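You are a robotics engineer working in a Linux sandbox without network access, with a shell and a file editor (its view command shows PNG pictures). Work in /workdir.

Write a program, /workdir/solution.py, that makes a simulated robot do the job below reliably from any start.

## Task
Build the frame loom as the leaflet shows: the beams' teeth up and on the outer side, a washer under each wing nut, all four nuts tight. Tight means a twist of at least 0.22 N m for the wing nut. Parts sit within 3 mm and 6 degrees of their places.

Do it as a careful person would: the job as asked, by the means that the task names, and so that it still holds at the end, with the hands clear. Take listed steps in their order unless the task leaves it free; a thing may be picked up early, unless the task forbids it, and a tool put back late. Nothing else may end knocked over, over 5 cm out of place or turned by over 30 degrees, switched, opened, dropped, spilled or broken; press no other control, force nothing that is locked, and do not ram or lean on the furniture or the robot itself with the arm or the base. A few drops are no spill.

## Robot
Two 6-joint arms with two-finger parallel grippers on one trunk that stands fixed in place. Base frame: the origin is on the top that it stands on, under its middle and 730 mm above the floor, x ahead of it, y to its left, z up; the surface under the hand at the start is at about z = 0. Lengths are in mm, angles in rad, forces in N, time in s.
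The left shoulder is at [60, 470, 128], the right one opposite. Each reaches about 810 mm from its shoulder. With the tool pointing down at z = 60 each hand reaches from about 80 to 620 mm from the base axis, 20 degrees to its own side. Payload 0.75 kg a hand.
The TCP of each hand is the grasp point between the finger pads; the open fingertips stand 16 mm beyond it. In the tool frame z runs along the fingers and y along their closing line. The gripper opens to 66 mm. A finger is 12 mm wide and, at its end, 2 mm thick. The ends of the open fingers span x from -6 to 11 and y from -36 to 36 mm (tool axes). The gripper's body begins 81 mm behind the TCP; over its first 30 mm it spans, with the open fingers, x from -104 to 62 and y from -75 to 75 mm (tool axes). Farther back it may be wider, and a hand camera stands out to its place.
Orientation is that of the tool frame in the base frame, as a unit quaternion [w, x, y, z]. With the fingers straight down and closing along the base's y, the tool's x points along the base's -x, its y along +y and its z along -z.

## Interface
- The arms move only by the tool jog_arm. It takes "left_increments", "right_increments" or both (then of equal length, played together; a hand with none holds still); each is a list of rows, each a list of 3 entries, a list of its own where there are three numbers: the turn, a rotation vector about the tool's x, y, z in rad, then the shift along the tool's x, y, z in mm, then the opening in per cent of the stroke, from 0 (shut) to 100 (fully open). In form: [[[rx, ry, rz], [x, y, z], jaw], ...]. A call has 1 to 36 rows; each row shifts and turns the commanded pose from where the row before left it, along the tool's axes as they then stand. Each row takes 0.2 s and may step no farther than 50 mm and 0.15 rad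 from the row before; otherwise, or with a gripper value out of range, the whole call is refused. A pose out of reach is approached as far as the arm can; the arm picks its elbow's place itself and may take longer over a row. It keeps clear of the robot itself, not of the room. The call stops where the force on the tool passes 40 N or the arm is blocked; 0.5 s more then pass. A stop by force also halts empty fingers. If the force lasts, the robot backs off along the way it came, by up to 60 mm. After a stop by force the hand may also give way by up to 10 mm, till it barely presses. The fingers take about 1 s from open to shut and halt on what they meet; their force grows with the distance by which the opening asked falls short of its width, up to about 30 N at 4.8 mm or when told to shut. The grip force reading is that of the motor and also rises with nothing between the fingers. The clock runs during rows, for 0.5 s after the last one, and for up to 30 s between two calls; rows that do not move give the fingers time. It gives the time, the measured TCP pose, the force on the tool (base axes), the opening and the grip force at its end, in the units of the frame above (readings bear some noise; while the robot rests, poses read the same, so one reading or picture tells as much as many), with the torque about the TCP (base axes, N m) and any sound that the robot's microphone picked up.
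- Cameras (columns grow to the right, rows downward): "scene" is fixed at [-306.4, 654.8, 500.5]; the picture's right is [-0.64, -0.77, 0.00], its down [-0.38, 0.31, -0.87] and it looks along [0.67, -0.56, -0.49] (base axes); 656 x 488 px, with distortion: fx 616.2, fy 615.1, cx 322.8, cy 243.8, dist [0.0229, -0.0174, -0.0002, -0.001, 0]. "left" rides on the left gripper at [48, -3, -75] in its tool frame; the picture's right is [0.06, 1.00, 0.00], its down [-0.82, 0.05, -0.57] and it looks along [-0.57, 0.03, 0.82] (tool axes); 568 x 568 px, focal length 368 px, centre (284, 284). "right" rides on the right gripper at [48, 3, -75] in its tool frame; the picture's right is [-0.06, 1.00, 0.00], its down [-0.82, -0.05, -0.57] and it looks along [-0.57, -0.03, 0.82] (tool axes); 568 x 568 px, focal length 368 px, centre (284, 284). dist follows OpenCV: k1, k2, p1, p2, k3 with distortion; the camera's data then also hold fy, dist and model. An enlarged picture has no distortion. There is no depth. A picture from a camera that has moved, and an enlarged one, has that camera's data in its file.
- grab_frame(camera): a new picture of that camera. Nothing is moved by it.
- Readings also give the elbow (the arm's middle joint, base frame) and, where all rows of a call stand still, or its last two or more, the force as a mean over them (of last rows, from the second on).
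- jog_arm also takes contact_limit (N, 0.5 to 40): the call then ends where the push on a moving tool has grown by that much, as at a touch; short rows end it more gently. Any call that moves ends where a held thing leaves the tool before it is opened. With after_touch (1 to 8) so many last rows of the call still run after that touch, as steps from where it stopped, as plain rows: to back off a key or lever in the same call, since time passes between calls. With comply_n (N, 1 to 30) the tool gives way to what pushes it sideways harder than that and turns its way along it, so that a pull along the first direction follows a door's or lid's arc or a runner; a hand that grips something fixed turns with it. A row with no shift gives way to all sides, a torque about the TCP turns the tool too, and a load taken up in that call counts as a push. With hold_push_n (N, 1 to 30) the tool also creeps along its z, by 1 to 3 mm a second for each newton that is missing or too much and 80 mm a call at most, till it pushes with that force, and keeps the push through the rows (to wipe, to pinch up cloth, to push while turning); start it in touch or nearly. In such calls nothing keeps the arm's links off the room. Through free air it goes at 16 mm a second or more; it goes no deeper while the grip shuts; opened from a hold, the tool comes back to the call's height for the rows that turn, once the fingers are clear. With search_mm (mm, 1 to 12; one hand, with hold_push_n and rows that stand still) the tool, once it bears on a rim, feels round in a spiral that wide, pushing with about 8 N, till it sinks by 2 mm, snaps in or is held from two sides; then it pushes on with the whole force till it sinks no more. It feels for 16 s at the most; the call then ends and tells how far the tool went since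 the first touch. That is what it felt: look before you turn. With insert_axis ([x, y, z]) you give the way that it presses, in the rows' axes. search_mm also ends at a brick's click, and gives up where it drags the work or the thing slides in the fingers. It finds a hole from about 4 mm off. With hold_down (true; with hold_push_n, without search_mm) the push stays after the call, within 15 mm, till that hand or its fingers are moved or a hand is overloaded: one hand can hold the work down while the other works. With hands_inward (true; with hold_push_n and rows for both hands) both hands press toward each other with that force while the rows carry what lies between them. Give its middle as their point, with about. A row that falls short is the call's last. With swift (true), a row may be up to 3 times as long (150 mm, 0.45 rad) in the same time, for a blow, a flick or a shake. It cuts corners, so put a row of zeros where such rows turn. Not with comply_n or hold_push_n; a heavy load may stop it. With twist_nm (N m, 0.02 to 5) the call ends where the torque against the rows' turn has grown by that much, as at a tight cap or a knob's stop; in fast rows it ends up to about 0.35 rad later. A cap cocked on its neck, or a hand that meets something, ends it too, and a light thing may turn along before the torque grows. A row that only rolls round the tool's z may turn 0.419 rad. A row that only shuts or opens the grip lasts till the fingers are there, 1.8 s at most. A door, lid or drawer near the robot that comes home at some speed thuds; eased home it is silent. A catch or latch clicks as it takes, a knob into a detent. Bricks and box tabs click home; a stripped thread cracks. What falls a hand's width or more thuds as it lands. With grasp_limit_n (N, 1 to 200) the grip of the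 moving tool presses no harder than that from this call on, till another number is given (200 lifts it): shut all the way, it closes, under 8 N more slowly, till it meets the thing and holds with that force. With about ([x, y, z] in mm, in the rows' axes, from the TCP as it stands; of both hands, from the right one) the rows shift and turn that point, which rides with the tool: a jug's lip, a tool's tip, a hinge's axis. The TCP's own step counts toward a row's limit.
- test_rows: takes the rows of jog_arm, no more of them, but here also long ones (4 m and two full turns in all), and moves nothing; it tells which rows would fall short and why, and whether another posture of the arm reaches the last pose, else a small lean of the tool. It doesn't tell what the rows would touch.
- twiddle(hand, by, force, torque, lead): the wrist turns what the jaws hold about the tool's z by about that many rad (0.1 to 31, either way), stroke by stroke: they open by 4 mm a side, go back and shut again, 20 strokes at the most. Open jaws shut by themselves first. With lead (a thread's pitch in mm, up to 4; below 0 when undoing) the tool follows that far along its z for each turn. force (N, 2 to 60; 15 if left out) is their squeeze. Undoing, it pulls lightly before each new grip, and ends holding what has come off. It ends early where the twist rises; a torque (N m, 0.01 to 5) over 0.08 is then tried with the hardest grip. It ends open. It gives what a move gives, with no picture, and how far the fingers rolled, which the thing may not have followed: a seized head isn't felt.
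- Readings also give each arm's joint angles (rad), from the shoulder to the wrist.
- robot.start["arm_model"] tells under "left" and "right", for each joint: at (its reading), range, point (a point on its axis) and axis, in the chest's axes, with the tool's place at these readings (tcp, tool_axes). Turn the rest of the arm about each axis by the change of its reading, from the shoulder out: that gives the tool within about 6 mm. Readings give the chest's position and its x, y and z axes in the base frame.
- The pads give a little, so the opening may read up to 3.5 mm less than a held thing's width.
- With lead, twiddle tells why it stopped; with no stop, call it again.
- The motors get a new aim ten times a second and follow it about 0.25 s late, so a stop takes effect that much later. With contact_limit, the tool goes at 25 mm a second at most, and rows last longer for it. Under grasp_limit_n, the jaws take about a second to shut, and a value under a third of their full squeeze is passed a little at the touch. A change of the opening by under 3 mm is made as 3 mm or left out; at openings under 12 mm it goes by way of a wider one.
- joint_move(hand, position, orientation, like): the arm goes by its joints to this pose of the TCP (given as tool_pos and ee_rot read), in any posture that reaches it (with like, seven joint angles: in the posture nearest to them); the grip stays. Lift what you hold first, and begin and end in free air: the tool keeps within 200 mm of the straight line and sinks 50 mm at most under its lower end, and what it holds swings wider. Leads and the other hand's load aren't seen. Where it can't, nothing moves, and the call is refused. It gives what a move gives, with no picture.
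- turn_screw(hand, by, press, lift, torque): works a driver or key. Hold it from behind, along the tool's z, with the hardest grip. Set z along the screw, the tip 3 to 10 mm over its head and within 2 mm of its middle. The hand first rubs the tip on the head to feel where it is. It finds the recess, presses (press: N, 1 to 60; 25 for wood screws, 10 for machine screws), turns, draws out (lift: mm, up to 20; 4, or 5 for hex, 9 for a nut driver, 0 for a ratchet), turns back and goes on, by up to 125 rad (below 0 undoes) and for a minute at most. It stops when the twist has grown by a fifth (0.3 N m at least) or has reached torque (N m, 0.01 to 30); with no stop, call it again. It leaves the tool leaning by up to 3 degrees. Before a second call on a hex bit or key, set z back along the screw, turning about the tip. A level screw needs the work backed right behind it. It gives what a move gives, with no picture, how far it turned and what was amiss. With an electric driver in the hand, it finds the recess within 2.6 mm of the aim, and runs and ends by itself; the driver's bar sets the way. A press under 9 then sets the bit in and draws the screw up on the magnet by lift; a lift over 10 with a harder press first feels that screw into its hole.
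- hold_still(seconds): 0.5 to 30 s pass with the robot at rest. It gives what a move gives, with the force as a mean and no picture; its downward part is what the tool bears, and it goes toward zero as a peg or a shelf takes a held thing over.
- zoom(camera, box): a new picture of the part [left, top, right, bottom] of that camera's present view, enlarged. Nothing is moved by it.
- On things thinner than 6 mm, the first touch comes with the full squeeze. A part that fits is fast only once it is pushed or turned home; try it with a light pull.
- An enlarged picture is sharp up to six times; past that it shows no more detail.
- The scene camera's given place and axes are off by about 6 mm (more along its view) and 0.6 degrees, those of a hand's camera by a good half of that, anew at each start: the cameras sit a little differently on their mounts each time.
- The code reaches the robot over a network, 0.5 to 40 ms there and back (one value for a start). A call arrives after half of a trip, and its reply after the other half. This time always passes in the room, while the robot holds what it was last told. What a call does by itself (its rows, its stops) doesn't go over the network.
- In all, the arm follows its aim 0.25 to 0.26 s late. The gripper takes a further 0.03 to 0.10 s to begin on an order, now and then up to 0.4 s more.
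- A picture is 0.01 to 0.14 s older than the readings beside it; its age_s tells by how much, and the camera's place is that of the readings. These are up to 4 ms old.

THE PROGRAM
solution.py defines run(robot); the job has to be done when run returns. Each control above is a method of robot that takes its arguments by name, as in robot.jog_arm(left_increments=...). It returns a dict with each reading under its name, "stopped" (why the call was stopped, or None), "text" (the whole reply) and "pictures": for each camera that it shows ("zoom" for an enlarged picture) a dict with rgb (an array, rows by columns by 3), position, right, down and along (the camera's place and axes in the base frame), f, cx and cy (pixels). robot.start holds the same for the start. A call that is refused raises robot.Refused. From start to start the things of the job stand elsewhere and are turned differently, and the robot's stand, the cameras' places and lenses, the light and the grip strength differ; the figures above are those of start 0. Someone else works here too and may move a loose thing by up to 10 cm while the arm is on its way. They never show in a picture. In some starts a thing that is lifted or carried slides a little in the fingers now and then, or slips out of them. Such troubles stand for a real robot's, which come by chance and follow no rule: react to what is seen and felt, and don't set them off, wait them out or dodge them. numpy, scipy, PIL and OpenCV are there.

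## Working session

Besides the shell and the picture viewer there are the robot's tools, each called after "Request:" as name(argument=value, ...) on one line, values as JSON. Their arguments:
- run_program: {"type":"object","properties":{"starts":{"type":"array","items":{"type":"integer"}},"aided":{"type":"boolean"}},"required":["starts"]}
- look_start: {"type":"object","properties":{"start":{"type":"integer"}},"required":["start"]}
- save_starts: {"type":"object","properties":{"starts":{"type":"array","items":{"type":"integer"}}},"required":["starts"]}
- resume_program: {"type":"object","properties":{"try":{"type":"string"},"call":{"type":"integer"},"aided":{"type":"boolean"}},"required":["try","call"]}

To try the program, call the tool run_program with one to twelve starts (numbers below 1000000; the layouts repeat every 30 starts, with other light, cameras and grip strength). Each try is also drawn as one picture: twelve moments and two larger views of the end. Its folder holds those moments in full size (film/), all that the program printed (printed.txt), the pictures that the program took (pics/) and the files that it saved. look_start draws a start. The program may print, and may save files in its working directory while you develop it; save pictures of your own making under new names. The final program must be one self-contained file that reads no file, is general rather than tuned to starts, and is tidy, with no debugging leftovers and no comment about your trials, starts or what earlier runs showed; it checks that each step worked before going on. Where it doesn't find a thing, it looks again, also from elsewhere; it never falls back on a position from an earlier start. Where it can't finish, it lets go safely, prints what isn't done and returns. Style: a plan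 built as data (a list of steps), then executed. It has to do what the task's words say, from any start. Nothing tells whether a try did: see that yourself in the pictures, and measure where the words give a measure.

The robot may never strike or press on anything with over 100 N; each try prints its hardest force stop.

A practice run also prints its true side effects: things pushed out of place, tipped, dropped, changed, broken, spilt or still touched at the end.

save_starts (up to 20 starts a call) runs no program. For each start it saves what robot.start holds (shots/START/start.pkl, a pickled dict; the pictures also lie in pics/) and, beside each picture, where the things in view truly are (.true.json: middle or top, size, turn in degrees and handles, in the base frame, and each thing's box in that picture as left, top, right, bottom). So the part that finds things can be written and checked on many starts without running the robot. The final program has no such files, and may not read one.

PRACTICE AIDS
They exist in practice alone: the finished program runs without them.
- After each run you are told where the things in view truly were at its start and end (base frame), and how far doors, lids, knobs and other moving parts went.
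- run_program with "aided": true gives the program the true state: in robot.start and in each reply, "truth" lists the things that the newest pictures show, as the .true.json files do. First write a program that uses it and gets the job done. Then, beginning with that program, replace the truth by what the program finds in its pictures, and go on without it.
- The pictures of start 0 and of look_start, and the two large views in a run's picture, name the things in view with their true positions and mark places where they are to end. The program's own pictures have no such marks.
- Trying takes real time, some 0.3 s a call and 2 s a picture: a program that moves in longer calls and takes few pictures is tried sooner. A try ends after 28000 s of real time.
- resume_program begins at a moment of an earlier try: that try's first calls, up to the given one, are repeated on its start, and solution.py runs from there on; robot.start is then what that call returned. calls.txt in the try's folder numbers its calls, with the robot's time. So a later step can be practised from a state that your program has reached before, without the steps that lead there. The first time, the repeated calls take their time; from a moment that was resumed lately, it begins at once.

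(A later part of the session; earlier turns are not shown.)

```bash
cd /workdir && cat src/50_bench.py
```

```text
# ---------------------------------------------------------------- what lies on the bench

FLOOR = (90, -330), (610, 520)
BEARERS = BOARD, FRAME, WARP_BEAM, BLOCK


class Thing:
    """A thing whose pose is kept relative to its parent: the table (None), a hand or the frame."""

    def __init__(self, kind, T):
        self.kind, self.shape, self.parent, self.local = kind, kind.shape, None, T
        self.lost, self.propped, self.tried, self.missed_at = False, False, Counter(), []

    @property
    def T(self):
        return self.local if self.parent is None else self.parent.T @ self.local

    @property
    def middle(self):
        return apply(self.T, self.shape.middle)

    @property
    def upright(self):
        return self.T[2, 2] > 0.8

    @property
    def known(self):
        return not (self.lost or getattr(self.parent, 'lost', False))

    def attach(self, parent, T):
        self.parent, self.local = parent, T if parent is None else inv(parent.T) @ T

    def bears(self, point):
        """Whether the point lies on one of the thing's ridges."""
        (x, y, z), (out, half, height) = apply(inv(self.T), point), RIDGES[self.kind]
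        return bool(self.upright and abs(abs(x) - out) < 9 and abs(y) < half + 5 and abs(z - height - 1) < 4)

    def footprints(self):
        return [outline_of(apply(self.T, points))
                for points in (self.shape.corners if self.kind is STAND else [self.shape.tips])]


def outline_of(points, rim=0.0):
    """The convex outline of the points on the table, with a rim."""
    around = rim * np.array([rot_z(a)[0, :2] for a in np.arange(8) * np.pi / 4])
    return cv2.convexHull((points[:, None, :2] + around).reshape(-1, 2).astype(np.float32))[:, 0]


def levelled(T):
    return flat(T[0, 3], T[1, 3], yaw_of(T))


def squared(T):
    """The orientation of T, turned the least so that its steepest axis is plumb."""
    steepest = T[:3, np.argmax(abs(T[2, :3]))]
    axis = np.cross(steepest * np.sign(steepest[2]), EZ)
    return rot(unit(axis) * np.arcsin(norm(axis))) @ T[:3, :3]


def turned_like(T, other):
    """T, turned about the vertical to lie as much like the other pose as it can."""
    M = other[:3, :3] @ T[:3, :3].T
    return nudge(T, np.eye(6)[5] * np.arctan2(M[1, 0] - M[0, 1], M[0, 0] + M[1, 1]))


def settled(shape, T):
    return grounded(shape, pose(squared(T), T[:3, 3]))


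class Bench:
    """Finds the things and keeps track of them."""

    def __init__(self):
        self.things, self.sights = [Thing(STAND, np.eye(4))], []

    def all(self, kind):
        return [thing for thing in self.things if thing.kind is kind]

    def missing(self, kind):
        return kind.count - sum(not thing.lost for thing in self.all(kind))

    def blockers(self, but):
        return [(thing.shape, thing.T) for thing in self.things if thing is not but and thing.known]

    def floor_plan(self, skip, reserved):
        """A function that tells how far points are from the things, the reserved outlines and the border."""
        corner, free = np.array(FLOOR[0]), np.zeros(np.ptp(FLOOR, axis=0)[::-1] // 2, np.uint8)
        free[1:-1, 1:-1] = 1
        for outline in [o for thing in self.things if thing is not skip for o in thing.footprints()] + list(reserved):
            cv2.fillConvexPoly(free, ((outline - corner) / 2).round().astype(np.int32), 0)
        distances = 2 * cv2.distanceTransform(free, cv2.DIST_L2, 5)

        def spare(points):
            i = np.clip((points[..., :2] - corner) / 2, 0, np.array(free.shape[::-1]) - 1).round().astype(int)
            return distances[i[..., 1], i[..., 0]]

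        return spare

    def clearance(self, shape, T, skip=(), most=15.0):
        """How near the shape at T comes to the things, up to most."""
        centre, skin = apply(T, shape.middle), None
        for thing in self.things:
            if thing in skip or norm(thing.middle - centre) > shape.size + thing.shape.size + most:
                continue
            to_thing = inv(thing.T) @ T
            most = thing.shape.distance(apply(to_thing, shape.skin), most)
            most = shape.distance(apply(inv(to_thing), thing.shape.skin), max(most, 0)) if most > 0 else most
            if most <= 0:
                break
        return most

    def unexplained(self, view, but=None, through=(BOARD,)):
        free = ~view.blocked
        for thing in self.things:
            if thing is not but and thing.known and thing.kind not in through:
                free &= ~view.cover(thing.shape, thing.T, 4 if thing.shape.size > 150 else 2)
        return free

    def level_at(self, kind, view, pixel):
        """The height at which a thing lies that shows at this pixel."""
        levels = [0.0]
        for thing in self.things:
            if kind.shape.size < 50 and thing.known and thing.upright and thing.kind in BEARERS and thing.kind is not kind:
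                for corners in thing.shape.corners:
                    top = apply(thing.T, corners)
                    point = view.ground(pixel, top[:, 2].max() + kind.shape.middle[2])
                    if np.ptp(corners, axis=0)[:2].min() > 19 and cv2.pointPolygonTest(outline_of(top), point[:2], False) > 0:
                        levels.append(top[:, 2].max())
            if kind is WASHER and thing.known and thing.kind in RIDGES:
                height = RIDGES[thing.kind][2]
                levels += [height] * thing.bears(view.ground(pixel, height + 1))
        return max(levels)

    def can_lie(self, shape, T):
        """Whether a thing at T would be borne by something, and be within nothing."""
        things = [thing for thing in self.things if thing.known]
        sunk = min([lowest(shape, T)] + [thing.shape.distance(apply(inv(thing.T) @ T, shape.skin), 0) for thing in things])
        return sunk > -4.5 and min(lowest(shape, T), self.clearance(shape, T, set(self.things) - set(things), 5)) < 4.5

    def detect(self, view, kind, spread, free, blockers=(), fallen=False):
        """Fits of the kind to the patches of its colour; what has fallen may lie aslant and on top of things."""
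        free, fits, rests = free.copy(), [], kind.rests + kind.tumbles * fallen
        for _, point in patches(view, kind, free, 0)[:kind.count + 3]:
            if any(kind.shape.distance(apply(inv(f.T), [point]), 8) < 8 for f in fits):
                continue
            pixel = view.pixels(point)[0]
            level, reach, tries = self.level_at(kind, view, pixel), kind.shape.size / 10 + 1, []
            heights = {level} | ({0, 18, 36} if kind.shape.size > 30 else set()) if fallen else ()
            for odds, z, loose, mm in [(1, level, spread, reach)] + [(0.8, z, kind.propped, reach + 4) for z in heights]:
                for T in match(view, kind, rests, view.ground(pixel, z + kind.shape.middle[2]), free, z):
                    f = Fit(kind.shape, T, loose(T), [view], mm, blockers)
                    f.propped = odds < 1
                    if not fallen or self.can_lie(kind.shape, f.T):
                        tries.append((odds * f.merit, f))
            for _, f in sorted(tries, key=lambda way: -way[0])[:1]:
                f.shows, f.fill = filling(view, kind, f.T, free)
                TRACE.append((kind.name, f.share, f.shows, f.fill, f.count, apply(f.T, kind.shape.middle), view, f.T, f.firm))
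                if f.share > 0.5 and f.firm > 0.35 and f.shows > 0.45 and f.fill > 0.55:
                    fits.append(f)
                    free &= ~view.cover(kind.shape, f.T, 2)
        return fits

    def sight_fingers(self, arm, views):
        """In the mean of many pictures the fingers stand out against an even ground."""
        mean = sum(view.rgb.astype(np.float32) for view in views) / len(views)
        view = View(dict(rgb=mean, f=views[0].f, cx=views[0].c[0] + 0.5, cy=views[0].c[1] + 0.5), arm.grey)
        view.q, view.opening = views[0].q, views[0].opening
        arm.place(view).blocked[:] = False
        spread = spread_about(view.tool, view.T[:3, 3], 4, 0.4)
        f = Fit(hand_shape(view.opening, False, 0.5), view.tool, spread, [view], 8)
        TRACE.append(('finger', f.share))
        if f.share > 0.7:
            self.sights.append(Sight(arm, view, None, f.T, spread_of(0.1, 0.15, 0.5, 0.5)))
            calibrate(self.sights)
            arm.calibrated = True

    def sight_marks(self, arm, view, kinds):
        """Calibrates the arm further on those big things of which there is only one."""
        def spread(T):
            return spread_about(T, view.T[:3, 3], 8, 4)

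        for kind in kinds:
            arm.place(view)
            known = self.all(kind)
            settled = len({id(sight.q) for sight in self.sights if sight.arm is arm and sight.thing}) > 2
            fits = [Fit(kind.shape, thing.T, spread(thing.T), [view], 14) for thing in known]
            fits = [f for f in fits if f.share > 0.6 and f.count > 60]
            if not fits and not (known and settled):
                fits = self.detect(view, kind, spread, self.unexplained(view, *known))
            for f in fits[:1]:
                thing = known[0] if known else Thing(kind, levelled(f.T))
                if abs(wrap(yaw_of(f.T) - yaw_of(thing.T))) > np.pi / 2:
                    f.T = f.T @ flat(0, 0, np.pi)
                if norm(gap(f.T, thing.T) / [90, 90, 90, 0.3, 0.3, 0.3]) < 1:
                    floor = spread_about(f.T, view.T[:3, 3], *((0.15, 0.03) if kind is FRAME else (0.4, 0.1)))
                    self.things += [] if known else [thing]
                    self.sights.append(Sight(arm, view, thing, f.T, f.covariance + floor))
                    calibrate(self.sights)
        view.cache.clear()

    def find_leaflet(self, views):
        """The leaflet's foot is a long border between the table and what looks white from everywhere."""
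        cells = np.stack(np.meshgrid(np.arange(250, 850, 5.0), np.arange(-450, 600, 5.0), 0), -1)[:, :, 0]
        white, looks = 0, 0.5
        for view in views:
            at = view.pixels(cells)[0].astype(np.float32)
            free = (~view.blocked).astype(np.float32)
            white = white + cv2.remap(view.likeness(PAPER) * free, at, None, cv2.INTER_LINEAR)
            looks = looks + cv2.remap(free, at, None, cv2.INTER_LINEAR)
            view.cache.clear()
        x, y = np.meshgrid(np.arange(-20, 21) * 5.0, np.arange(-52, 53) * 5.0)
        peaks = []
        for yaw in rad(np.arange(-16, 17, 2)):
            deep, wide = x * np.cos(yaw) + y * np.sin(yaw), abs(y * np.cos(yaw) - x * np.sin(yaw))
            stencil = 2 * ((deep > 0) & (deep < 25) & (wide < 210)) - ((abs(deep) < 25) & (wide < 245))
            score = cv2.matchTemplate((white / looks).astype(np.float32), stencil.astype(np.float32), cv2.TM_CCORR)
            _, best, _, (i, j) = cv2.minMaxLoc(score)
            peaks.append((best / (stencil > 0).sum(), flat(*cells[j + 52, i + 20, :2], yaw)))
        best, T = max(peaks, key=lambda peak: peak[0])
        if best > 0.15:
            foot = apply(T, np.linspace(-210 * EY, 210 * EY, 15))
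            views = sorted(views, key=lambda view: (abs(view.pixels(foot)[0] - view.c) > view.c).any(1).sum())[:10]
            f = Fit(LEAFLET.shape, T, spread_of(15, 1, 0.3, 3), views, 15, self.blockers(None))
            self.things.append(Thing(LEAFLET, f.T if f.share > 0.5 else T))
            for view in views:
                view.cache.clear()

    def gather(self, views, through=(BOARD,)):
        """Adds the things that are missing and show in these pictures, also on top of the kinds in through."""
        for kind, view in product(KINDS, views):
            if self.missing(kind):
                free = self.unexplained(view, through=[other for other in through if other is not kind])
                fallen = bool(kind.grips) and kind is not FRAME and any(thing.lost for thing in self.all(kind))
                fits = self.detect(view, kind, kind.spread, free, self.blockers(None), fallen)
                ghosts = [T for thing in self.all(kind) for T in thing.missed_at]
                fits = [f for f in fits if sum(norm(gap(T, f.T)[:3]) < 5 for T in ghosts) < 2]
                for f in sorted(fits, key=lambda f: -f.firm)[:self.missing(kind)]:
                    if len(self.all(kind)) < kind.count:
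                        self.things.append(Thing(kind, f.T))
                    else:
                        lost = [thing for thing in self.all(kind) if thing.lost]
                        thing = min(lost, key=lambda thing: norm(thing.T[:3, 3] - f.T[:3, 3]))
                        note('found', thing, f.T, f.share, f.firm, f.propped, gap(thing.T, f.T)[:3], truth_of(thing, f.T))
                        if kind is FRAME:
                            f.T = levelled(f.T) @ flat(0, 0, np.pi * (f.T[:3, 0] @ thing.T[:3, 0] < 0))
                        thing.attach(None, f.T)
                        thing.lost, thing.propped = False, f.propped
                view.cache.clear()
        for board in self.all(BOARD):
            if sum(apply(inv(board.T), washer.middle)[0] for washer in self.all(WASHER) if self.perch(washer) is board) > 0:
                board.local = board.local @ flat(0, 0, np.pi)

    def perch(self, thing):
        """The thing on whose ridge this one lies, if it is a washer."""
        if thing.kind is WASHER and thing.parent is None:
            return next((base for base in self.things if base.kind in RIDGES and base.bears(thing.middle)), None)
        return None

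    def doubt(self, view):
        """Marks the loose things as lost that ought to show in this picture and do not."""
        for thing in self.things:
            if thing.kind in KINDS and thing.known and thing.parent is None:
                free = self.unexplained(view, thing)
                shows, fill = filling(view, thing.kind, thing.T, free)
                if shows > 0.5 and fill < 0.65:
                    f = Fit(thing.shape, thing.T, thing.kind.spread(thing.T), [view], 8, self.blockers(thing))
                    thing.lost = f.share < 0.4
                    note('doubt', thing, shows, fill, f.share)


TRACE = []
```

```bash
cd /workdir && cat src/60_hands.py
```

```text
# ---------------------------------------------------------------- reaching and looking

# x, y (mirrored for the right arm), z; heading, pitch and roll of the hand in degrees
HIGH_STATIONS = [(326, 133, 361, 155, 30, 0), (433, 257, 311, -155, 35, 0), (326, 377, 341, -155, 30, 0),
                 (189, 205, 312, -155, 25, 0), (176, 109, 295, 90, 15, 0), (337, 220, 325, 0, 0, 0)]
LOW_STATIONS = [(390, 190, 205, -55, 5, 10), (340, 150, 205, 60, 0, -10), (300, 230, 140, 0, -15, 0),
                (290, 110, 160, 40, 15, 15), (320, 140, 150, -25, -5, -18), (410, 240, 125, 70, 10, 0),
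                (410, 230, 125, -75, 10, 0), (250, 130, 125, 20, -20, 0)]
PARKED = (260, 470, 230, 0, 0, 0)


class Trouble(Exception):
    """Something did not go as planned; the step looks again and tries anew."""


def pointing(p, yaw, pitch=0.0, roll=0.0):
    """A pose of the tool with the fingers down; at yaw 0 its camera is on the robot's side."""
    return pose(rot_z(yaw) @ np.diag([-1.0, 1, -1]) @ rot_y(pitch) @ rot_x(roll), p)


def heading(arm, point):
    return np.arctan2(point[1] - arm.shoulder[1, 3], point[0] - arm.shoulder[0, 3])


def station(arm, x, y, z, yaw, pitch, roll):
    side = 1 if arm.side == 'left' else -1
    return pointing((x, side * y, z), heading(arm, (x, side * y)) + side * rad(yaw), rad(pitch), side * rad(roll))


def strain(arm, *poses):
    """How awkward the worst of the poses is for the arm; infinite out of reach."""
    worst = 0.0
    for q in map(arm.solve, poses):
        if q is None or q[4] < 0.3 or q[2] < 0.6 or abs(q[5]) > 2.9:
            return np.inf
        forearm = apply(arm.shoulder, np.linspace(*(chain(q)[i][:3, 3] for i in (2, 4)), 8))
        if norm(forearm[:, :2], axis=1).min() < 85:
            return np.inf
        worst = max(worst, 4 * max(0, 1.1 - q[2]) + max(0, abs(q[5]) - 2.2) + 2 * max(0, 0.7 - q[4]) + 0.5 * abs(q[3]))
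    return worst


class Eyes(Bench):
    """Takes the two hands and their cameras round among the things."""

    def __init__(self, robot):
        super().__init__()
        self.robot = robot
        self.left, self.right = self.arms = Arm(robot, 'left'), Arm(robot, 'right')

    def room(self, arm, T, jaw, most):
        """How near the hand at T, and what it holds, come to the other things."""
        most = self.clearance(hand_shape(round(jaw)), T, [arm.held], most)
        return self.clearance(arm.held.shape, T @ arm.held.local, [arm.held], most) if arm.held else most

    def over(self, arm, T, height):
        """Joint angles for T lifted till all of the hand is at this height, and drawn in if need be."""
        low = min([lowest(hand_shape(STROKE), T)] + ([lowest(arm.held.shape, T @ arm.held.local)] if arm.held else []))
        inward = -rot_z(heading(arm, T[:3, 3])) @ EX
        for back in range(0, 200, 15):
            q = arm.solve(shift(*(back * inward + max(0, height - low) * EZ)) @ T, 0.3)
            if q is not None and q[2] > 0.55:
                return q
        return None

    def travel(self, arm, T, jaw=None):
        """Takes the hand to T, over whatever lies between; the other hand makes way first."""
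        if norm(T[:2, 3] - station(arm, *PARKED)[:2, 3]) > 1:
            self.park(self.left if arm is self.right else self.right)
        goal = arm.solve(T)
        widest, routes = max(arm.opening, jaw or 0), []
        middle = [station(arm, 320, 240, 20, 0, 0, 0)]
        for height, via in ((30, []), (62, []), (85, []), (110, []), (85, middle), (140, []), (140, middle), (220, middle)):
            stops = [arm.q] + [self.over(arm, P, height) for P in (arm.T, *via, T)] + [goal]
            if all(q is not None for q in stops):
                way = [arm.tool_at(q) for a, b in zip(stops[1:], stops[2:-1]) for q in joint_steps(a, b, 20)]
                room = min(min(self.room(arm, P, widest, 14), lowest(hand_shape(STROKE), P)) for P in way)
                routes.append((room, stops))
                if room >= 14:
                    break
        if not routes:
            raise Trouble('a place is out of reach')
        room, stops = max(routes, key=lambda route: route[0])
        note('travel', arm.side, T, 'room', room, len(routes))
        for a, b in zip(stops, stops[1:]):
            if abs(a - b).max() > 0.004:
                arm.swing(b, jaw=jaw if a is not stops[0] else None)
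        if jaw is not None and arm.jaw != jaw:
            arm.grip(jaw)

    def park(self, arm):
        if norm(arm.T[:2, 3] - station(arm, *PARKED)[:2, 3]) > 60:
            self.travel(arm, station(arm, *PARKED))

    def survey(self):
        """Calibrates both arms on the things while looking round, and finds all the things."""
        views = []
        for arm in self.arms:
            arm.swing(arm.solve(station(arm, *PARKED)), jaw=STROKE)
        for arm, marks in zip(self.arms, ((FRAME, STICK, BAR), (BOARD, FRAME, STICK))):
            own = []
            for stop in HIGH_STATIONS + LOW_STATIONS:
                arm.swing(arm.solve(station(arm, *stop)))
                arm.rest()
                own.append(arm.look())
            arm.swing(arm.solve(station(arm, *PARKED)))
            self.sight_fingers(arm, own)
            for view in own:
                self.sight_marks(arm, view, marks)
            views += [(arm, view) for view in own]
        views = [arm.place(view) for arm, view in views]
        self.find_leaflet(views)
        self.gather(views)

    def lookouts(self, point):
        """Poses from which a camera sees the table round the point, then those that take in all of it."""
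        near = []
        for arm, yaw in product(self.arms, range(-150, 151, 50)):
            T = pointing((0, 0, 0), heading(arm, point) + rad(yaw), rad(20))
            T = shift(point[0], point[1]) @ T @ arm.mount @ shift(z=-270) @ inv(arm.mount)
            if strain(arm, T) < 1.5 and self.room(arm, T, STROKE, 30) >= 30:
                near.append((strain(arm, T) + abs(yaw) / 200, arm, T))
        near = [way[1:] for way in sorted(near, key=lambda way: way[0])]
        return near[:5:2] + [(arm, station(arm, *stop)) for stops in (HIGH_STATIONS, LOW_STATIONS)
                             for arm in self.arms for stop in stops]

    def review(self, arm):
        """Brings what is known up to date with a picture from where the hand is."""
        arm.rest()
        view = arm.look()
        self.doubt(view)
        self.gather([view])
        self.gather([view], BEARERS)

    def search(self, kind):
        """Looks round till all things of the kind are known."""
        lost = [thing for thing in self.all(kind) if thing.lost]
        lookouts = self.lookouts(lost[0].middle if lost else (300, 0))
        first = len(lost[0].missed_at) % 3 if lost else 0
        for arm, T in lookouts[first:] + lookouts[:first]:
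            if not self.missing(kind):
                return
            if not arm.held:
                self.travel(arm, T, STROKE)
                self.review(arm)
        for thing in lost:
            thing.tried['search'] += thing.lost

    def inspect(self, things):
        """Looks at each of the things anew, from near by."""
        for thing in things:
            arm, T = self.lookouts(thing.middle)[thing.tried[None] % 3]
            thing.tried[None] += 1
            self.travel(arm, T, STROKE)
            self.locate(arm, thing)

    def fit(self, thing, view, guesses, spread, mm):
        """Corrects the thing's pose by a picture; tells whether it was there."""
        f = best_fit(thing.shape, guesses, spread, view, mm, self.blockers(thing))
        note('fit', view, thing, f)
        if f.share < 0.55 or f.firm < (0.15 if thing.kind is FRAME else 0.35) or f.count < 30:
            return False
        thing.attach(thing.parent, f.T)
        return True

    def locate(self, arm, thing):
        """Measures a thing that lies under the hand."""
        kind, was = thing.kind, thing.T
        up, tilt = (4, 6) if thing.propped else {WASHER: (0.1, 0.3), NUT: (0.3, 4)}.get(kind, (1, 0.3))
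        spread = spread_of(4, up, tilt, 0.01 if kind is WASHER else 5)
        arm.rest()
        view, guesses = arm.look(apply(was, thing.shape.tips), 10), [was]
        if kind is NUT:
            level = self.level_at(kind, view, view.pixels(thing.middle)[0])
            guesses = match(view, kind, kind.rests, thing.middle, self.unexplained(view, thing, BEARERS), level) or guesses
            guesses += [was] * thing.propped
        if not self.fit(thing, view, guesses, spread, 5):
            thing.lost = True
            thing.missed_at.append(was)
            self.review(arm)
            raise Trouble('the %s is not where it was' % kind.name)
        if kind is NUT and thing.T[:3, 0] @ was[:3, 0] < 0:
            thing.local = thing.local @ flat(0, 0, np.pi)
        if thing.T[2, 2] > np.cos(rad(8)) and not thing.propped:
            thing.local = pose(squared(thing.T), thing.T[:3, 3])
        if norm(gap(was, thing.T) / [20, 20, 20, 0.45, 0.45, 0.45]) > 1:
            raise Trouble('the %s does not lie as it seemed to' % kind.name)

    def locate_held(self, arm):
        """Measures how the thing lies in the fingers, in which it may have slid; tells whether it was made out."""
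        thing, axes = arm.held, np.kron(np.eye(2), arm.T[:3, :3])
        deep, roll, spin = {WASHER: (0.15, 1, 0.01), NUT: (2, 3, 5), BLOCK: (2, 0.5, 1)}.get(thing.kind, (2, 0.1, 1))
        tight = axes @ np.diag(np.r_[2, 0.4, deep, rad([roll, 4, spin])] ** 2) @ axes.T
        loose = axes @ np.diag(np.r_[8, 0.6, 4, rad([2 + roll, 15, 2 * spin])] ** 2) @ axes.T

        def glance(rim):
            return arm.look(apply(thing.T, thing.shape.tips), rim)

        if not self.fit(thing, glance(3), [thing.T], tight, 3.5):
            view, was = glance(20), thing.T
            slid = [nudge(was, axes @ np.r_[x, 0, 0, 0, rad(pitch), 0]) for x in (0, -8, 8) for pitch in (0, -20, 20)]
            if thing.kind is NUT:
                pad = apply(inv(was) @ arm.T, PAD[:3, 3])
                slid += [was @ shift(*pad) @ flat(0, 0, rad(turn)) @ shift(*-pad) for turn in (-36, -18, 18, 36)]
            thing.attach(arm, best_fit(thing.shape, slid, loose, view, 9).T)
            if not self.fit(thing, glance(3), [thing.T], loose, 3.5):
                thing.attach(arm, was)
                return False
        note('in hand', thing.local)
        return True


# ---------------------------------------------------------------- picking up and putting down

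HOVER = 45.0
RELAY = np.array([270.0, 0, 0])


class Hold:
    """A way to take a thing: the arm, one of its kind's grips, which way round, and the hand's pitch."""

    def __init__(self, arm, thing, grip, sense, pitch, perched=False):
        self.arm, self.thing, self.grip, self.sense, self.pitch, self.perched = arm, thing, grip, sense, pitch, perched
        self.key, self.jaw = (arm, grip, sense, np.sign(pitch)), grip.width + 14
        T = self.T
        self.cost = strain(arm, T, shift(z=HOVER) @ T) + abs(pitch) * 1.2
        self.rank = self.cost + 0.5 * grip.use + abs(grip.point[1]) / 150 + thing.tried[self.key]
        if thing.kind is NUT and not thing.upright:
            touches = apply(thing.T, grip.point + np.outer((-0.5, 0.5), grip.width * grip.axis))
            self.rank += 0.25 * max(0, lowest(thing.shape, thing.T) + 8 - touches[:, 2].min())

    @property
    def press(self):
        """How far the fingertips aim below the ground, to be sure of a washer that lies flat."""
        return 2.6 * (self.thing.kind is WASHER and not self.perched)

    @property
    def T(self):
        thing, place = self.thing, self.thing.T
        across = unit(self.sense * place[:3, :3] @ self.grip.axis * [1, 1, thing.kind is not NUT])
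        down = unit(across * across[2] - EZ)
        R = np.c_[np.cross(across, down), across, down] @ rot_y(self.pitch)
        T = pose(R, apply(place, self.grip.point)) @ inv(self.grip.pad)
        sunk = lowest(thing.shape, place) - lowest(hand_shape(self.grip.width + 4, False), T)
        if thing.kind is WASHER:
            return shift(z=(sunk - self.press) * (not self.perched)) @ T
        return shift(z=sunk + 1 if thing.kind is NUT and not thing.upright else max(0, sunk + 1)) @ T

    @property
    def local(self):
        return inv(self.T) @ self.thing.T


class Hands(Eyes):
    """Carries things from place to place."""

    def holds(self, arms, thing, use, pitches=(0,)):
        """The ways in which the arms reach the thing; the easy ones, and those not yet tried, first."""
        up, base = thing.T[2, :3], self.perch(thing)
        grips = [grip for grip in thing.kind.grips
                 if use in (grip.use, MOVING) and abs(up @ grip.axis) < 0.72 and up[0] * grip.point[0] > -6]
        if base:
            thing.local, grips = pose(base.T[:3, :3], thing.T[:3, 3]), grips[:1]
        ways = [Hold(arm, thing, grip, sense, rad(pitch), bool(base))
                for grip, arm, sense, pitch in product(grips, arms, (1, -1), pitches)]
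        return sorted((hold for hold in ways if hold.cost < np.inf), key=lambda hold: hold.rank)

    def admits(self, T, jaw, width, skip):
        """Whether there is room for the hand to come down to T and shut there."""
        hand = hand_shape(round(jaw))
        return apply(T, hand.tips)[hand.tips[:, 2] < -60, 2].min() > 8 and all(
            self.clearance(shape, shift(z=up) @ T, skip, 3) > 1.5
            for shape, up in ((hand, 2), (hand_shape(width), 2), (hand, 20), (hand, HOVER)))

    def fits_in(self, hold, skip=()):
        """Whether there is room for the hold, with the fingers opened a little less if need be."""
        for spare in (14, 9, 6):
            hold.jaw = hold.grip.width + spare
            if self.admits(shift(z=hold.press) @ hold.T, hold.jaw, hold.grip.width, [hold.thing, *skip]):
                return True
        return False

    def lower(self, arm, T, last=(6, 2, 0)):
        """Comes down on T in shorter and shorter steps, each of which corrects the one before."""
        arm.line(shift(z=13) @ T, 15)
        for up in last:
            arm.creep(shift(z=up) @ T, TIP)

    def align(self, arm, T, last, points, aside, up=np.inf):
        """Comes down on T, anew while these points of the hand end too far aside, or too high or low."""
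        for tried in range(4):
            if tried:
                arm.line(shift(z=21) @ T, 10)
            self.lower(arm, T, last)
            miss = apply(arm.T, points) - apply(T, points) - last[-1] * EZ
            note('ALIGN', norm(miss[:, :2], axis=1).max(), miss[:, 2].mean())
            if norm(miss[:, :2], axis=1).max() < aside and abs(miss[:, 2].mean()) < up:
                break

    def pick(self, hold):
        arm, thing, width = hold.arm, hold.thing, hold.grip.width
        self.travel(arm, shift(z=HOVER) @ hold.T, min(STROKE, width + 30))
        self.locate(arm, thing)
        thing.tried[hold.key] += 1
        if strain(arm, hold.T) == np.inf or not self.fits_in(hold):
            raise Trouble('there is no room to take the %s' % thing.kind.name)
        arm.line(shift(z=27) @ hold.T, jaw=hold.jaw)
        self.align(arm, hold.T, (6, 2, 0), [TIP], 2.5, 1.5 if hold.perched else np.inf)
        note('grip error', inv(hold.T) @ arm.T)
        arm.grip(0)
        note('opening', arm.opening, width)
        if not width - 4.5 < arm.opening < width + 1.5:
            arm.grip(hold.jaw)
            arm.line(shift(z=HOVER) @ arm.T)
            thing.lost = thing.propped
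            raise Trouble('the fingers missed the %s' % thing.kind.name)
        local = inv(arm.T) @ thing.T
        point, across = apply(local, hold.grip.point), local[:3, :3] @ hold.grip.axis
        turn = np.cross(across, EY) * np.sign(across[1]) * (thing.kind is not NUT)
        thing.parent, thing.local = arm, pose(rot(turn), point * [1, 0, 1]) @ shift(*-point) @ local
        arm.held, arm.width, thing.propped, thing.missed_at = thing, arm.opening, False, []

    def release(self, arm, parent=None, spare=12):
        thing, arm.held = arm.held, None
        thing.attach(parent, thing.T)
        arm.settle()
        arm.grip(min(STROKE, arm.opening + spare))
        if abs(arm.T[2, 1]) > 0.55:
            arm.line(arm.T @ shift(z=-25), 8)
        arm.line(shift(z=HOVER) @ arm.T, 20)

    def put(self, arm, place, base=None):
        """Sets what the hand holds down at this pose, on the table or on base."""
        thing = arm.held
        self.travel(arm, shift(z=22) @ place @ inv(thing.local))
        arm.rest()
        self.locate_held(arm)
        if base:
            on_base = inv(base.T) @ place
            self.locate(arm, base)
            place = base.T @ on_base
            self.align(arm, place @ inv(thing.local), (6, 2, -0.5), [TIP], 1.1, 1.8)
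        else:
            T = turned_like(place, thing.T) @ inv(thing.local)
            self.lower(arm, shift(z=max(0, -lowest(hand_shape(round(arm.width)), T)) - 1.2) @ T, (4, 0))
        self.release(arm)
        thing.attach(None, place if base else settled(thing.shape, thing.T))

    def carry(self, hold, place):
        """Picks the thing up and sets it down at this pose, but for a turn that it takes in the fingers."""
        hand = place @ inv(hold.local)
        self.pick(hold)
        self.put(hold.arm, turned_like(place, hand @ hold.thing.local))

    def berths(self, thing, attitude, near, reserved):
        """Free places for the thing in this attitude, at any yaw; those near the point and with much room first."""
        spare, shape = self.floor_plan(thing, reserved), thing.shape
        cells = np.stack(np.meshgrid(*[np.arange(*span, 12.0) for span in np.transpose(FLOOR)], 0), -1).reshape(-1, 3)
        cells = cells[spare(cells) > 20]
        places = []
        for turn in range(-180, 180, 30):
            rest = grounded(shape, pose(rot_z(rad(turn)) @ attitude) @ shift(*-shape.middle))
            room = spare(cells[:, None] + apply(rest, shape.skin[::len(shape.skin) // 60 + 1])).min(1)
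            cost = norm((cells - near)[:, :2], axis=1) + 3 * np.maximum(0, 28 - room) + abs(turn) / 6
            places += [(cost[i], cells[i], rest) for i in np.nonzero(room > 13)[0]]
        for _, cell, rest in sorted(places, key=lambda place: place[0])[:900]:
            yield shift(*cell) @ rest

    def berth(self, arm, thing, local, width, attitude, near, wanted, reserved=()):
        """The best of the berths at which the arm can set the thing down, held so, and which is wanted."""
        for place in self.berths(thing, attitude, near, reserved):
            T = place @ inv(local)
            if strain(arm, T, shift(z=HOVER) @ T) < 1.2:
                if wanted(Thing(thing.kind, settled(thing.shape, place))) and self.admits(T, width + 12, width, [thing]):
                    return place
        return None

    def move(self, thing, near, wanted, reserved=(), attitude=None):
        """Takes the thing to a berth near the point; tells whether there was a way."""
        attitude = squared(thing.T) if attitude is None else attitude
        for hold in self.holds(self.arms, thing, MOVING, (0, -20, 20, -36, 36)):
            if hold.cost < 3.5 and self.fits_in(hold):
                place = self.berth(hold.arm, thing, hold.local, hold.grip.width, attitude, near, wanted, reserved)
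                if place is not None:
                    note('MOVE', thing, hold.arm.side, thing.middle, '->', place)
                    self.carry(hold, place)
                    return True
        return False

    def slants(self, thing, skip=()):
        """Holds of a thing on its side by which it can be stood up, each with the attitude that it then gets."""
        ways = self.holds(self.arms, thing, TURNING, (-36, -29, 29, 36))
        for hold in sorted(ways, key=lambda hold: hold.rank - abs(hold.pitch) * 3):
            R = (pointing((0, 0, 0), 0) @ hold.local)[:3, :3]
            R = rot(unit(np.cross(R[:, 2], EZ)) * min(np.arccos(R[2, 2]), rad(38))) @ R
            if hold.cost < 2.2 and R[2, 2] > np.cos(rad(26 if thing.kind is NUT else 20)) and self.fits_in(hold, skip):
                yield hold, R

    def stand_up(self, thing, near, wanted):
        """Sets a thing that lies on its side upright near the point; tells whether there was a way."""
        for hold, attitude in self.slants(thing):
            place = self.berth(hold.arm, thing, hold.local, hold.grip.width, attitude, near, wanted)
            if place is not None:
                note('STAND', thing, hold.arm.side, deg(hold.pitch), deg(np.arccos(attitude[2, 2])), 'grip', thing.kind.grips.index(hold.grip), apply(thing.T, hold.grip.point), '->', place)
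                self.carry(hold, place)
                return True
        return False

    def roll_over(self, thing, near):
        """Sets a tumbled slat on an edge from which it falls a quarter turn nearer to upright, if there is a way."""
        lie = deg(np.arctan2(-thing.T[2, 0], thing.T[2, 2]))
        edge = rot_y(rad(127 if abs(lie) > 125 else 48 * np.sign(lie)))
        thing.lost = self.move(thing, near, lambda _: True, attitude=edge)
        return thing.lost

    def ways_out(self, thing):
        """Shifts by which the thing slides freely to where it can be taken, short ones first, and where it ends."""
        def room(step, up):
            return self.clearance(thing.shape, shift(*step + up * EZ) @ thing.T, [thing], 2)

        least = room(np.zeros(3), 2) - 0.7
        for far, angle in product((20, 35, 50, 70), range(0, 360, 30)):
            step = far * rot_z(rad(angle + 13 * thing.tried[None]))[:, 0]
            if all(room(step * part, 2) > least for part in np.linspace(0, 1, far // 4)):
                there = Thing(thing.kind, shift(*step) @ thing.T)
                if room(step, -2) > 0:
                    there.local = settled(thing.shape, there.T)
                if any(self.fits_in(hold, [thing]) for hold in self.holds(self.arms, there, MOVING) if hold.cost < 1.5):
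                    yield step, there.T

    def drag(self, thing):
        """Draws a thing out of a tight place, with shut fingers on top of it; tells whether there was a way."""
        def touch(R, aside):
            T = pose(R, apply(thing.T, thing.kind.grips[0].point) + aside + 20 * EZ) @ shift(*-TIP)
            while thing.shape.distance(apply(inv(thing.T) @ T, tips), 1) > 0.2 and apply(T, TIP)[2] > 0:
                T = shift(z=-0.3) @ T
            return T

        tips = np.array([(x, y, 16) for x in np.linspace(-1.9, 8.2, 7) for y in (-3, 3)])
        for step, end in islice(self.ways_out(thing), 8):
            for pitch, aside, arm, yaw in product((0, -20, 20), (0, 4.5), self.arms, range(0, 360, 30)):
                R = pointing((0, 0, 0), heading(arm, thing.middle) + rad(yaw), rad(pitch))[:3, :3]
                if strain(arm, *(pose(R, thing.middle + s) for s in (0, step, HOVER * EZ))) < 1.2:
                    T = touch(R, aside * unit(step))
                    if all(self.admits(shift(*step * part) @ T, 5, 5, [thing]) for part in (0, 0.3, 0.6, 1)):
                        note('DRAG', thing, arm.side, thing.middle, step)
                        self.travel(arm, shift(z=HOVER) @ T, 50)
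                        self.locate(arm, thing)
                        T = shift(z=-2.5) @ touch(R, aside * unit(step))
                        arm.grip(5)
                        self.lower(arm, T)
                        arm.line(shift(*step) @ T, 4, learn=False)
                        arm.line(shift(z=HOVER) @ arm.T, 20)
                        thing.local = end
                        return True
        return False

    def set_aside(self, arm, near):
        thing = arm.held
        for attitude in squared(thing.T), (pointing((0, 0, 0), 0) @ thing.local)[:3, :3]:
            place = self.berth(arm, thing, thing.local, round(arm.width), attitude, near, lambda _: True)
            if place is not None:
                return self.put(arm, place)
        raise Trouble('there is no room to set the %s down' % thing.kind.name)

    def empty(self, arm):
        """Lifts the hand clear after a mishap, and sets down what it may still hold."""
        thing = arm.held
        arm.settle()
        if thing and (thing.kind is FRAME or abs(arm.opening - arm.width) > 5):
            thing.attach(None, grounded(thing.shape, thing.T))
            arm.held, thing.lost = None, True
        if not arm.held:
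            arm.grip(np.clip(arm.opening + 12, 26, STROKE))
        above = self.over(arm, arm.T, min(lowest(hand_shape(STROKE), arm.T) + 40, 75))
        arm.swing(arm.q - 0.15 * np.eye(6)[1] if above is None else above, 15)
        if arm.held:
            self.set_aside(arm, thing.middle)
```

```bash
cd /workdir && cat src/70_loom.py src/80_plan.py
```

```text
# ---------------------------------------------------------------- the loom

REACH = 535.0
PECKS = [(0, 0)] * 3 + [(1, 0), (-1, 0), (0, 1), (0, -1), (1.2, 1.2), (-1.2, -1.2), (-1.2, 1.2), (1.2, -1.2)]
TIGHT = 0.31


class Seat:
    """A part's place on the frame, the yaws in which it fits, how far it slides on, and the loose seats under it."""

    def __init__(self, kind, x, y, z, yaws, depth, below=()):
        self.kind, self.depth, self.below, self.part, self.tries = kind, depth, below, None, 0
        self.poses = [flat(x, y, rad(yaw), z) for yaw in yaws]


class Loom(Hands):
    """Mounts the parts on the frame. The left hand mounts; the right hand passes it what lies on its side."""

    @property
    def frame(self):
        return self.all(FRAME)[0]

    def loose(self, kind):
        things = [thing for thing in self.all(kind) if thing.parent is None and not thing.lost]
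        return sorted(things, key=lambda thing: norm(thing.middle - self.frame.middle))

    def seatings(self, seat, local):
        """The poses in the frame at which the left hand can seat a part that it holds so, easiest first."""
        ways = []
        for place in seat.poses:
            T = self.frame.T @ place @ inv(local)
            cost = strain(self.left, T, shift(z=seat.depth + 30) @ T)
            if cost < np.inf:
                cost += 0.4 * (1 + T[:3, 0] @ unit(self.frame.middle - T[:3, 3]))
                cost += 9 * (seat.kind is NUT and self.left.solve(T)[5] > -0.4)
                ways.append((cost, T, place))
        parts = [thing for thing in self.things if thing.kind in KINDS]
        for cost, T, place in sorted(ways, key=lambda way: way[0]):
            if cost < 3.5 and self.clearance(hand_shape(STROKE), T, parts) > 8:
                yield place

    def seating(self, seat, local):
        for place in self.seatings(seat, local):
            return place
        raise Trouble('the hand cannot reach the seat of the %s' % seat.kind.name)

    def mounting_hold(self, thing, seat, most, skip=()):
        """A hold of the left hand with which the thing can go straight to its seat."""
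        if thing.upright:
            for hold in self.holds([self.left], thing, MOUNTING):
                if hold.cost < most and self.fits_in(hold, skip) and any(True for _ in self.seatings(seat, hold.local)):
                    return hold
        return None

    def fetch(self, seat):
        """Gets a part for the seat into the left hand."""
        def ready(there, thing):
            return self.mounting_hold(there, seat, 0.7, [thing])

        for _ in range(6):
            if not self.loose(seat.kind):
                self.search(seat.kind)
            things = self.loose(seat.kind)
            for thing in things:
                hold = self.mounting_hold(thing, seat, 1.6)
                if hold:
                    return self.pick(hold)
            if not (seat.kind is WASHER and self.pass_washer(things, ready) or self.prepare(things, ready)
                    or any(map(self.tip_off, things))):
                self.inspect(things)
                break
        raise Trouble('no %s can be taken' % seat.kind.name)

    def prepare(self, things, wanted):
        """Makes one move that brings one of the things nearer to standing where it is wanted, if there is one."""
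        def slanting(there):
            return sum(abs(hold.pitch) > 0.6 and hold.cost < 1.5 for hold, _ in self.slants(there, [thing])) > (thing.kind is NUT) * 2

        for thing in things:
            way, near = self.move if thing.upright else self.stand_up, RELAY if thing.shape.size < 50 else thing.middle
            if way(thing, near, lambda there: wanted(there, thing)):
                return True
        for thing in things:
            if not thing.upright and (self.roll_over(thing, RELAY) if thing.kind.tumbles
                                      else self.move(thing, thing.middle, slanting)):
                return True
        return any(self.drag(thing) for thing in things if thing.kind is not BLOCK and not self.perch(thing))

    def pass_washer(self, washers, ready):
        """Lays a washer on a heddle block's prong, where the left hand gets a deep grip on it; or sets a block for that."""
        holds = [hold for washer in washers for hold in self.holds([self.right], washer, MOVING, (0, -20, 20, -36, 36))]
        holds = list(islice(filter(self.fits_in, sorted(holds, key=lambda hold: hold.rank)), 4))
        out, _, height = RIDGES[BLOCK]

        def way(block, stand_in=None):
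            self.things.append(block)
            try:
                for hold, x, turn in product(holds, (out, -out), (0, np.pi)):
                    place = block.T @ flat(x, 0, turn - np.arctan2(*hold.grip.axis[1::-1]), height)
                    T = place @ inv(hold.local)
                    if (strain(self.right, T, shift(z=HOVER) @ T) < 1.2 and ready(Thing(WASHER, place), stand_in)
                            and self.admits(T, 30, 18, [hold.thing, stand_in])):
                        return hold, place
                return None
            finally:
                self.things.pop()

        blocks = [block for block in self.loose(BLOCK) if block not in map(self.perch, washers)]
        for block in blocks:
            found = block.upright and way(block)
            if found:
                self.pick(found[0])
                self.put(self.right, found[1], block)
                return True
        return bool(holds) and self.prepare(blocks, way)

    def tip_off(self, thing):
        """Tilts the heddle block on which the thing has come to lie, so that it slides off; tells whether it did."""
        under = [block for block in self.loose(BLOCK) if block is not thing and not self.perch(thing)
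                 and block.shape.distance(apply(inv(block.T), [thing.middle]), 9) < 9]
        for block in under:
            for hold in self.holds(self.arms, block, TURNING, (-29, 29)):
                raised = shift(z=10) @ hold.T
                tilted = raised @ PAD @ pose(rot_y(-2.2 * hold.pitch)) @ inv(PAD)
                if (strain(hold.arm, tilted) < 2 and self.fits_in(hold, [thing])
                        and self.admits(tilted, 32, 32, [block, thing])):
                    note('TIP', thing, block.middle)
                    thing.lost = True
                    self.pick(hold)
                    for T in raised, tilted, shift(z=HOVER) @ raised:
                        hold.arm.line(T)
                    self.set_aside(hold.arm, block.middle + 70 * unit(RELAY - block.middle))
                    return True
        return False

    def locate_frame(self, arm, view):
        guess = levelled(self.frame.T)
        spread = spread_about(guess, view.T[:3, 3], 1.5, 0.3) + spread_of(3, 0, 0, 1.5)
        if not any(self.fit(self.frame, view, [guess], spread * (mm / 5) ** 2, mm) for mm in (5, 16)):
            self.frame.lost = True
            raise Trouble('the frame is not where it was')

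    def approach(self, seat):
        """Carries the part to just over its seat; gives a function for the hand's pose at a height over it."""
        arm, thing = self.left, self.left.held
        place = self.seating(seat, thing.local)

        def goal(up):
            return shift(z=up) @ self.frame.T @ place @ inv(thing.local)

        aside = 0 if thing.shape.size < 25 else 16 * np.sign(goal(0)[:3, 1] @ (goal(0)[:3, 3] - self.frame.middle))
        self.travel(arm, goal(seat.depth + 22) @ shift(y=aside))
        arm.rest()
        if not self.locate_held(arm):
            raise Trouble('the %s does not lie well in the hand' % thing.kind.name)
        self.locate_frame(arm, arm.look(apply(self.frame.T @ place, thing.shape.tips), 45))
        arm.line(goal(seat.depth + 21))
        return goal

    def height(self, goal):
        return apply(self.left.T, TIP)[2] - apply(goal(0), TIP)[2]

    def centred(self, seat):
        """Whether the nut or washer in the hand is seen to have the bolt's end in its hole."""
        arm, thing = self.left, self.left.held
        arm.rest()
        self.locate_held(arm)
        self.locate_frame(arm, arm.look(apply(thing.T, thing.shape.tips), 45))
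        off = apply(inv(self.frame.T), thing.T[:3, 3]) - [*seat.poses[0][:2, 3], BOLT_TOP]
        note('CENTRED', off)
        return norm(off[:2]) < 1.2 and off[2] < (-0.55 if seat.kind is NUT else -1.4)

    def slide_on(self, seat, peck):
        """One try at sliding the part on, shifted by peck; tells whether it went on."""
        arm, goal = self.left, self.approach(seat)
        foot = apply(arm.held.local, arm.held.shape.tips * [1, 1, 0])
        self.align(arm, shift(*peck) @ goal(seat.depth), (7.5, 4.5, 2.3), foot, 0.9)
        arm.creep(shift(*peck) @ goal(seat.depth - 5), TIP, 1.2)
        sunk = seat.depth - self.height(goal)
        note('PECK', arm.held, peck, sunk, np.array(arm.robot.last['left_force']))
        if seat.kind is NUT or seat.kind is WASHER and 1 < sunk <= 2.8:
            if self.centred(seat):
                return True
        elif sunk > 2.8:
            home = max(0, lowest(arm.held.shape, goal(0) @ arm.held.local) - lowest(hand_shape(STROKE), goal(0)))
            for enough in (1.2, 2.2):
                arm.creep(goal(home - 1), TIP, 3)
                note('HOME', home, self.height(goal), np.array(arm.robot.last['left_force']))
                if self.height(goal) < home + enough:
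                    return True
        arm.line(shift(z=seat.depth + 15 - self.height(goal)) @ arm.T, 6)
        return False

    def mount(self, seat):
        """Fetches a part and slides it on to its bolts or pegs, or into its slots. A nut gets its first half turn."""
        arm = self.left
        if not seat.part:
            seat.tries += 1
            for below in seat.below if seat.tries > 1 else ():
                self.mount(below)
            if norm((self.frame.T @ seat.poses[0])[:2, 3] - arm.shoulder[:2, 3]) > REACH + 20:
                self.draw_frame()
            self.fetch(seat)
            if not any(self.slide_on(seat, peck) for peck in PECKS):
                raise Trouble('the %s does not go on' % seat.kind.name)
            if seat.kind is NUT:
                arm.roll(np.pi, 0.2)
            seat.part = arm.held
            self.release(arm, self.frame)
        self.confirm(seat)

    def sits(self, arm, seat):
        """Whether the part is seen in its seat from where the hand is; a nut may sit at any turn and height."""
        thing = seat.part
        place = thing.local = min(seat.poses, key=lambda place: norm(gap(place, thing.local)[3:]))
        arm.rest()
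        view = arm.look(apply(thing.T, thing.shape.tips), 40 if arm.T[2, 3] < 130 else 300)
        self.locate_frame(arm, view)
        if thing.shape.size < 25:
            view = arm.look(apply(thing.T, thing.shape.tips), 9)
        if seat.kind is NUT:
            guesses = [thing.T @ flat(0, 0, rad(yaw), up) for yaw in range(0, 180, 30) for up in (0, 5)]
            found = inv(self.frame.T) @ best_fit(thing.shape, guesses, spread_of(0.7, 2, 2, 20), view, 4).T
            place = thing.local = flat(*place[:2, 3], yaw_of(found), min(found[2, 3], BOLT_TOP - 1.5))
        spread = spread_of(1.5, 0.3, 3 if seat.kind is NUT else 0.5, 0.01 if seat.kind is WASHER else 1.5)
        thing.lost = not self.fit(thing, view, [thing.T], spread, 4)
        note('CONFIRM', thing, not thing.lost, inv(place) @ thing.local, place[2, 3])
        if thing.lost or norm(gap(place, thing.local) / [2.5, 2.5, 2.5, 0.1, 0.1, 0.1]) > 1:
            return False
        thing.local = place
        return True

    def confirm(self, seat):
        """Sees that the part sits in its seat, from further off too before it is given up."""
        thing = seat.part
        if norm(apply(self.left.T, TIP) - thing.middle) < 90 and self.sits(self.left, seat):
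            return
        for arm, T in self.lookouts(apply(self.frame.T, seat.poses[0][:3, 3]))[:2]:
            self.travel(arm, T, STROKE)
            if self.sits(arm, seat):
                return
        thing.attach(None, thing.T)
        seat.part = None
        raise Trouble('the %s does not sit in its place' % thing.kind.name)

    def wrench(self, end, idle):
        """Turns the nut on in small steps, up to the joint angle end; tells whether it got tight."""
        arm, twists, yaw = self.left, [0.0], yaw_of(self.frame.T)
        arm.settle()
        while arm.q[5] < end:
            arm.roll(rad(5))
            twists.append(arm.twist - idle)
            note('TWIST', deg(arm.q[5]), twists[-1], arm.opening)
            if min(twists[-2:]) > TIGHT - 0.03 and np.mean(twists[-2:]) > TIGHT:
                return True
            if twists[-1] > 0.15:
                self.locate_frame(arm, arm.look())
                if abs(wrap(yaw_of(self.frame.T) - yaw)) > rad(3):
                    if np.mean(twists[-2:]) < TIGHT - 0.05:
                        raise Trouble('the frame turns with the nut')
                    return True
        return False

    def screw_down(self, seat):
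        """Turns the nut by half turns, gripping its hub between the wings, till it is tight."""
        arm, nut = self.left, seat.part

        def goal():
            ways = [self.frame.T @ pointing((*nut.local[:2, 3], BOLT_TOP + 13), yaw_of(nut.local) + turn)
                    for turn in (0, np.pi)]
            return min(ways, key=lambda T: abs(backward(inv(arm.base) @ T)[5] + np.pi / 2))

        def descend():
            self.align(arm, goal(), (4, 0), [TIP], 2.5, 2.5)
            arm.settle()

        self.travel(arm, shift(z=28) @ goal(), 42)
        descend()
        idle = [0.06]
        for _ in range(20):
            start = arm.aim[5]
            arm.grip(0)
            note('STROKE', apply(inv(self.frame.T) @ arm.T, 16 * EZ) - nut.local[:3, 3] * [1, 1, 0], deg(arm.q[5]), arm.opening, idle[-1])
            if not 9.5 < arm.opening < 15.5:
                raise Trouble('the fingers missed the wing nut on its bolt')
            try:
                arm.roll(min(np.pi, LIMITS[1, 5] - start), 0.2, twist_nm=0.15)
                idle.append(arm.twist)
            except Stopped:
                if self.wrench(min(start + np.pi, LIMITS[1, 5]), np.median(idle)):
                    break
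            arm.grip(42)
            arm.roll(max(-np.pi, LIMITS[0, 5] - arm.aim[5]))
            if norm(apply(arm.T, TIP) - apply(goal(), TIP)) < 3.2:
                arm.trim(goal())
            else:
                descend()
        else:
            raise Trouble('the wing nut does not get tight')
        arm.roll(arm.q[5] - arm.aim[5])
        arm.grip(30)
        arm.line(shift(z=HOVER) @ arm.T, 20)

    def tighten(self, seat):
        """Puts a nut on its bolt, if there is none, and screws it down tight."""
        self.mount(seat)
        self.screw_down(seat)
        self.confirm(seat)
        if seat.part.local[2, 3] > seat.poses[0][2, 3] + 1.3:
            raise Trouble('the wing nut is not down on its washer')

    def workable(self, T, reach):
        """Whether the left hand can turn right round over each bolt of a frame at T."""
        bolts = apply(T, [(x, y, BEAM_TOP + 16) for x, y in BOLTS])
        spans = norm(bolts[:, :2] - self.left.shoulder[:2, 3], axis=1)
        fixed = [thing for thing in self.things if thing.kind not in KINDS]
        return spans.max() < reach and spans.min() > 230 and all(
            thing.shape.distance(apply(inv(thing.T), [bolt + up * EZ]), 200) > 120
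            for thing in fixed for bolt in bolts for up in (85, 140))

    def frame_berth(self):
        """A workable place for the frame with little in its way; also what it sweeps over, and what lies there."""
        frame, ways = self.frame, []
        start = outline_of(apply(frame.T, frame.shape.tips))
        others = [(thing, thing.footprints()) for thing in self.things
                  if thing is not frame and thing.parent is None and thing.known]
        for x, y, turn in product(range(-180, 41, 10), range(-20, 221, 10), (0, -12, 12, -24, 24)):
            T = levelled(nudge(frame.T, np.r_[x, y, 0, 0, 0, rad(turn)]))
            if self.workable(T, REACH):
                sweep = outline_of(np.vstack([start, outline_of(apply(T, frame.shape.tips), 14)]))
                met = [thing for thing, outlines in others
                       if any(cv2.intersectConvexConvex(sweep, outline)[0] > 0 for outline in outlines)]
                if all(thing.kind.grips for thing in met):
                    cost = np.hypot(x, y) + 2 * abs(turn) + sum(50 + thing.shape.size / 2 for thing in met)
                    ways.append((cost, T, sweep, met))
        if not ways:
            raise Trouble('there is no place for the frame')
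        return min(ways, key=lambda way: way[0])[1:]

    def draw_frame(self):
        """Slides the frame to where the left hand reaches all of it, clearing its way first."""
        arm, frame = self.left, self.frame
        for _ in range(8):
            if self.workable(frame.T, REACH + 14):
                return
            place, sweep, met = self.frame_berth()
            if not met:
                self.travel(arm, next(T for owner, T in self.lookouts(place[:3, 3]) if owner is arm), STROKE)
                self.review(arm)
                place, sweep, met = self.frame_berth()
            note('FRAME', frame.T, '->', place, *met)
            if met:
                wider = [outline_of(sweep, 8)]
                if not any(self.move(thing, thing.middle, lambda there: True, wider) for thing in met):
                    break
                continue
            holds = [hold for hold in self.holds([arm], frame, MOVING) if self.fits_in(hold)
                     and strain(arm, place @ inv(hold.local)) < 1.5]
            if not holds:
                break
            self.pick(holds[0])
            arm.line(place @ inv(frame.local), 8, learn=False)
            self.release(arm)
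            frame.local = levelled(frame.T)
            arm.rest()
            self.locate_frame(arm, arm.look())
        raise Trouble('the frame cannot be brought within reach')

    def recover(self):
        """Frees the hands and looks for what has got lost, so that a step can begin anew."""
        for arm in self.arms:
            if arm.held or lowest(hand_shape(STROKE), arm.T) < 70:
                self.empty(arm)
        for kind in KINDS:
            if any(thing.lost and thing.tried['search'] < 2 for thing in self.all(kind)):
                self.search(kind)
        if self.missing(FRAME):
            raise Trouble('the frame is not to be found')

    def retire(self):
        for arm in self.arms:
            self.park(arm)


# ---------------------------------------------------------------- the plan

TRIES = 12


def plan(job):
    """The leaflet's steps, as (what is to be done, action, arguments)."""
    near, every = np.sign(job.frame.T[1, 0]), range(0, 360, 30)
    beams = [Seat(WARP_BEAM, 130 * end, 0, RAIL, [90 - 90 * end], BOLT_TOP - RAIL) for end in (near, -near)]
    washers = [Seat(WASHER, x, y, BEAM_TOP, every, BOLT_TOP - BEAM_TOP) for x, y in BOLTS]
    nuts = [Seat(NUT, x, y, BEAM_TOP + 1.6, every, BOLT_TOP - BEAM_TOP - 1.6) for x, y in BOLTS]
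    stick = Seat(STICK, -60, 0, RAIL, [0, 180], PEG_TOP - RAIL)
    blocks = [Seat(BLOCK, 25, y, RAIL, [0, 180], PEG_TOP - RAIL) for y in (-85, 85)]
    bar = Seat(BAR, 25, 0, RAIL + 20, [0, 180], 16, blocks)
    return [('first warp beam', job.mount, beams[:1]),
            ('frame within reach', job.draw_frame, []),
            ('second warp beam', job.mount, beams[1:]),
            *[('washer %d' % (i + 1), job.mount, [seat]) for i, seat in enumerate(washers)],
            *[('wing nut %d' % (i + 1), job.tighten, [seat]) for i, seat in enumerate(nuts)],
            ('lease stick', job.mount, [stick]),
            *[('heddle block %d' % (i + 1), job.mount, [seat]) for i, seat in enumerate(blocks)],
            ('heddle bar', job.mount, [bar])]


def attempt(job, name, action, arguments):
    """Does one step, setting things right and trying anew where it fails; tells whether it got done."""
    for tried in range(TRIES):
        try:
            if tried:
                job.recover()
            action(*arguments)
            return True
        except Exception as trouble:
            print('%s: %s' % (name, trouble))
            note('TROUBLE', name, trouble, '' if isinstance(trouble, (Trouble, Stopped)) else __import__('traceback').format_exc())
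    return False


def run(robot):
    job = Loom(robot)
    undone = ['finding the frame']
    if attempt(job, 'looking round', job.survey, []) and job.all(FRAME):
        steps = plan(job)
        while steps and attempt(job, *steps[0]):
            steps.pop(0)
        undone = [name for name, _, _ in steps]
    attempt(job, 'freeing the hands', job.recover, [])
    attempt(job, 'drawing back', job.retire, [])
    print('Not done: ' + ', '.join(undone) if undone else 'The loom is built.')
```

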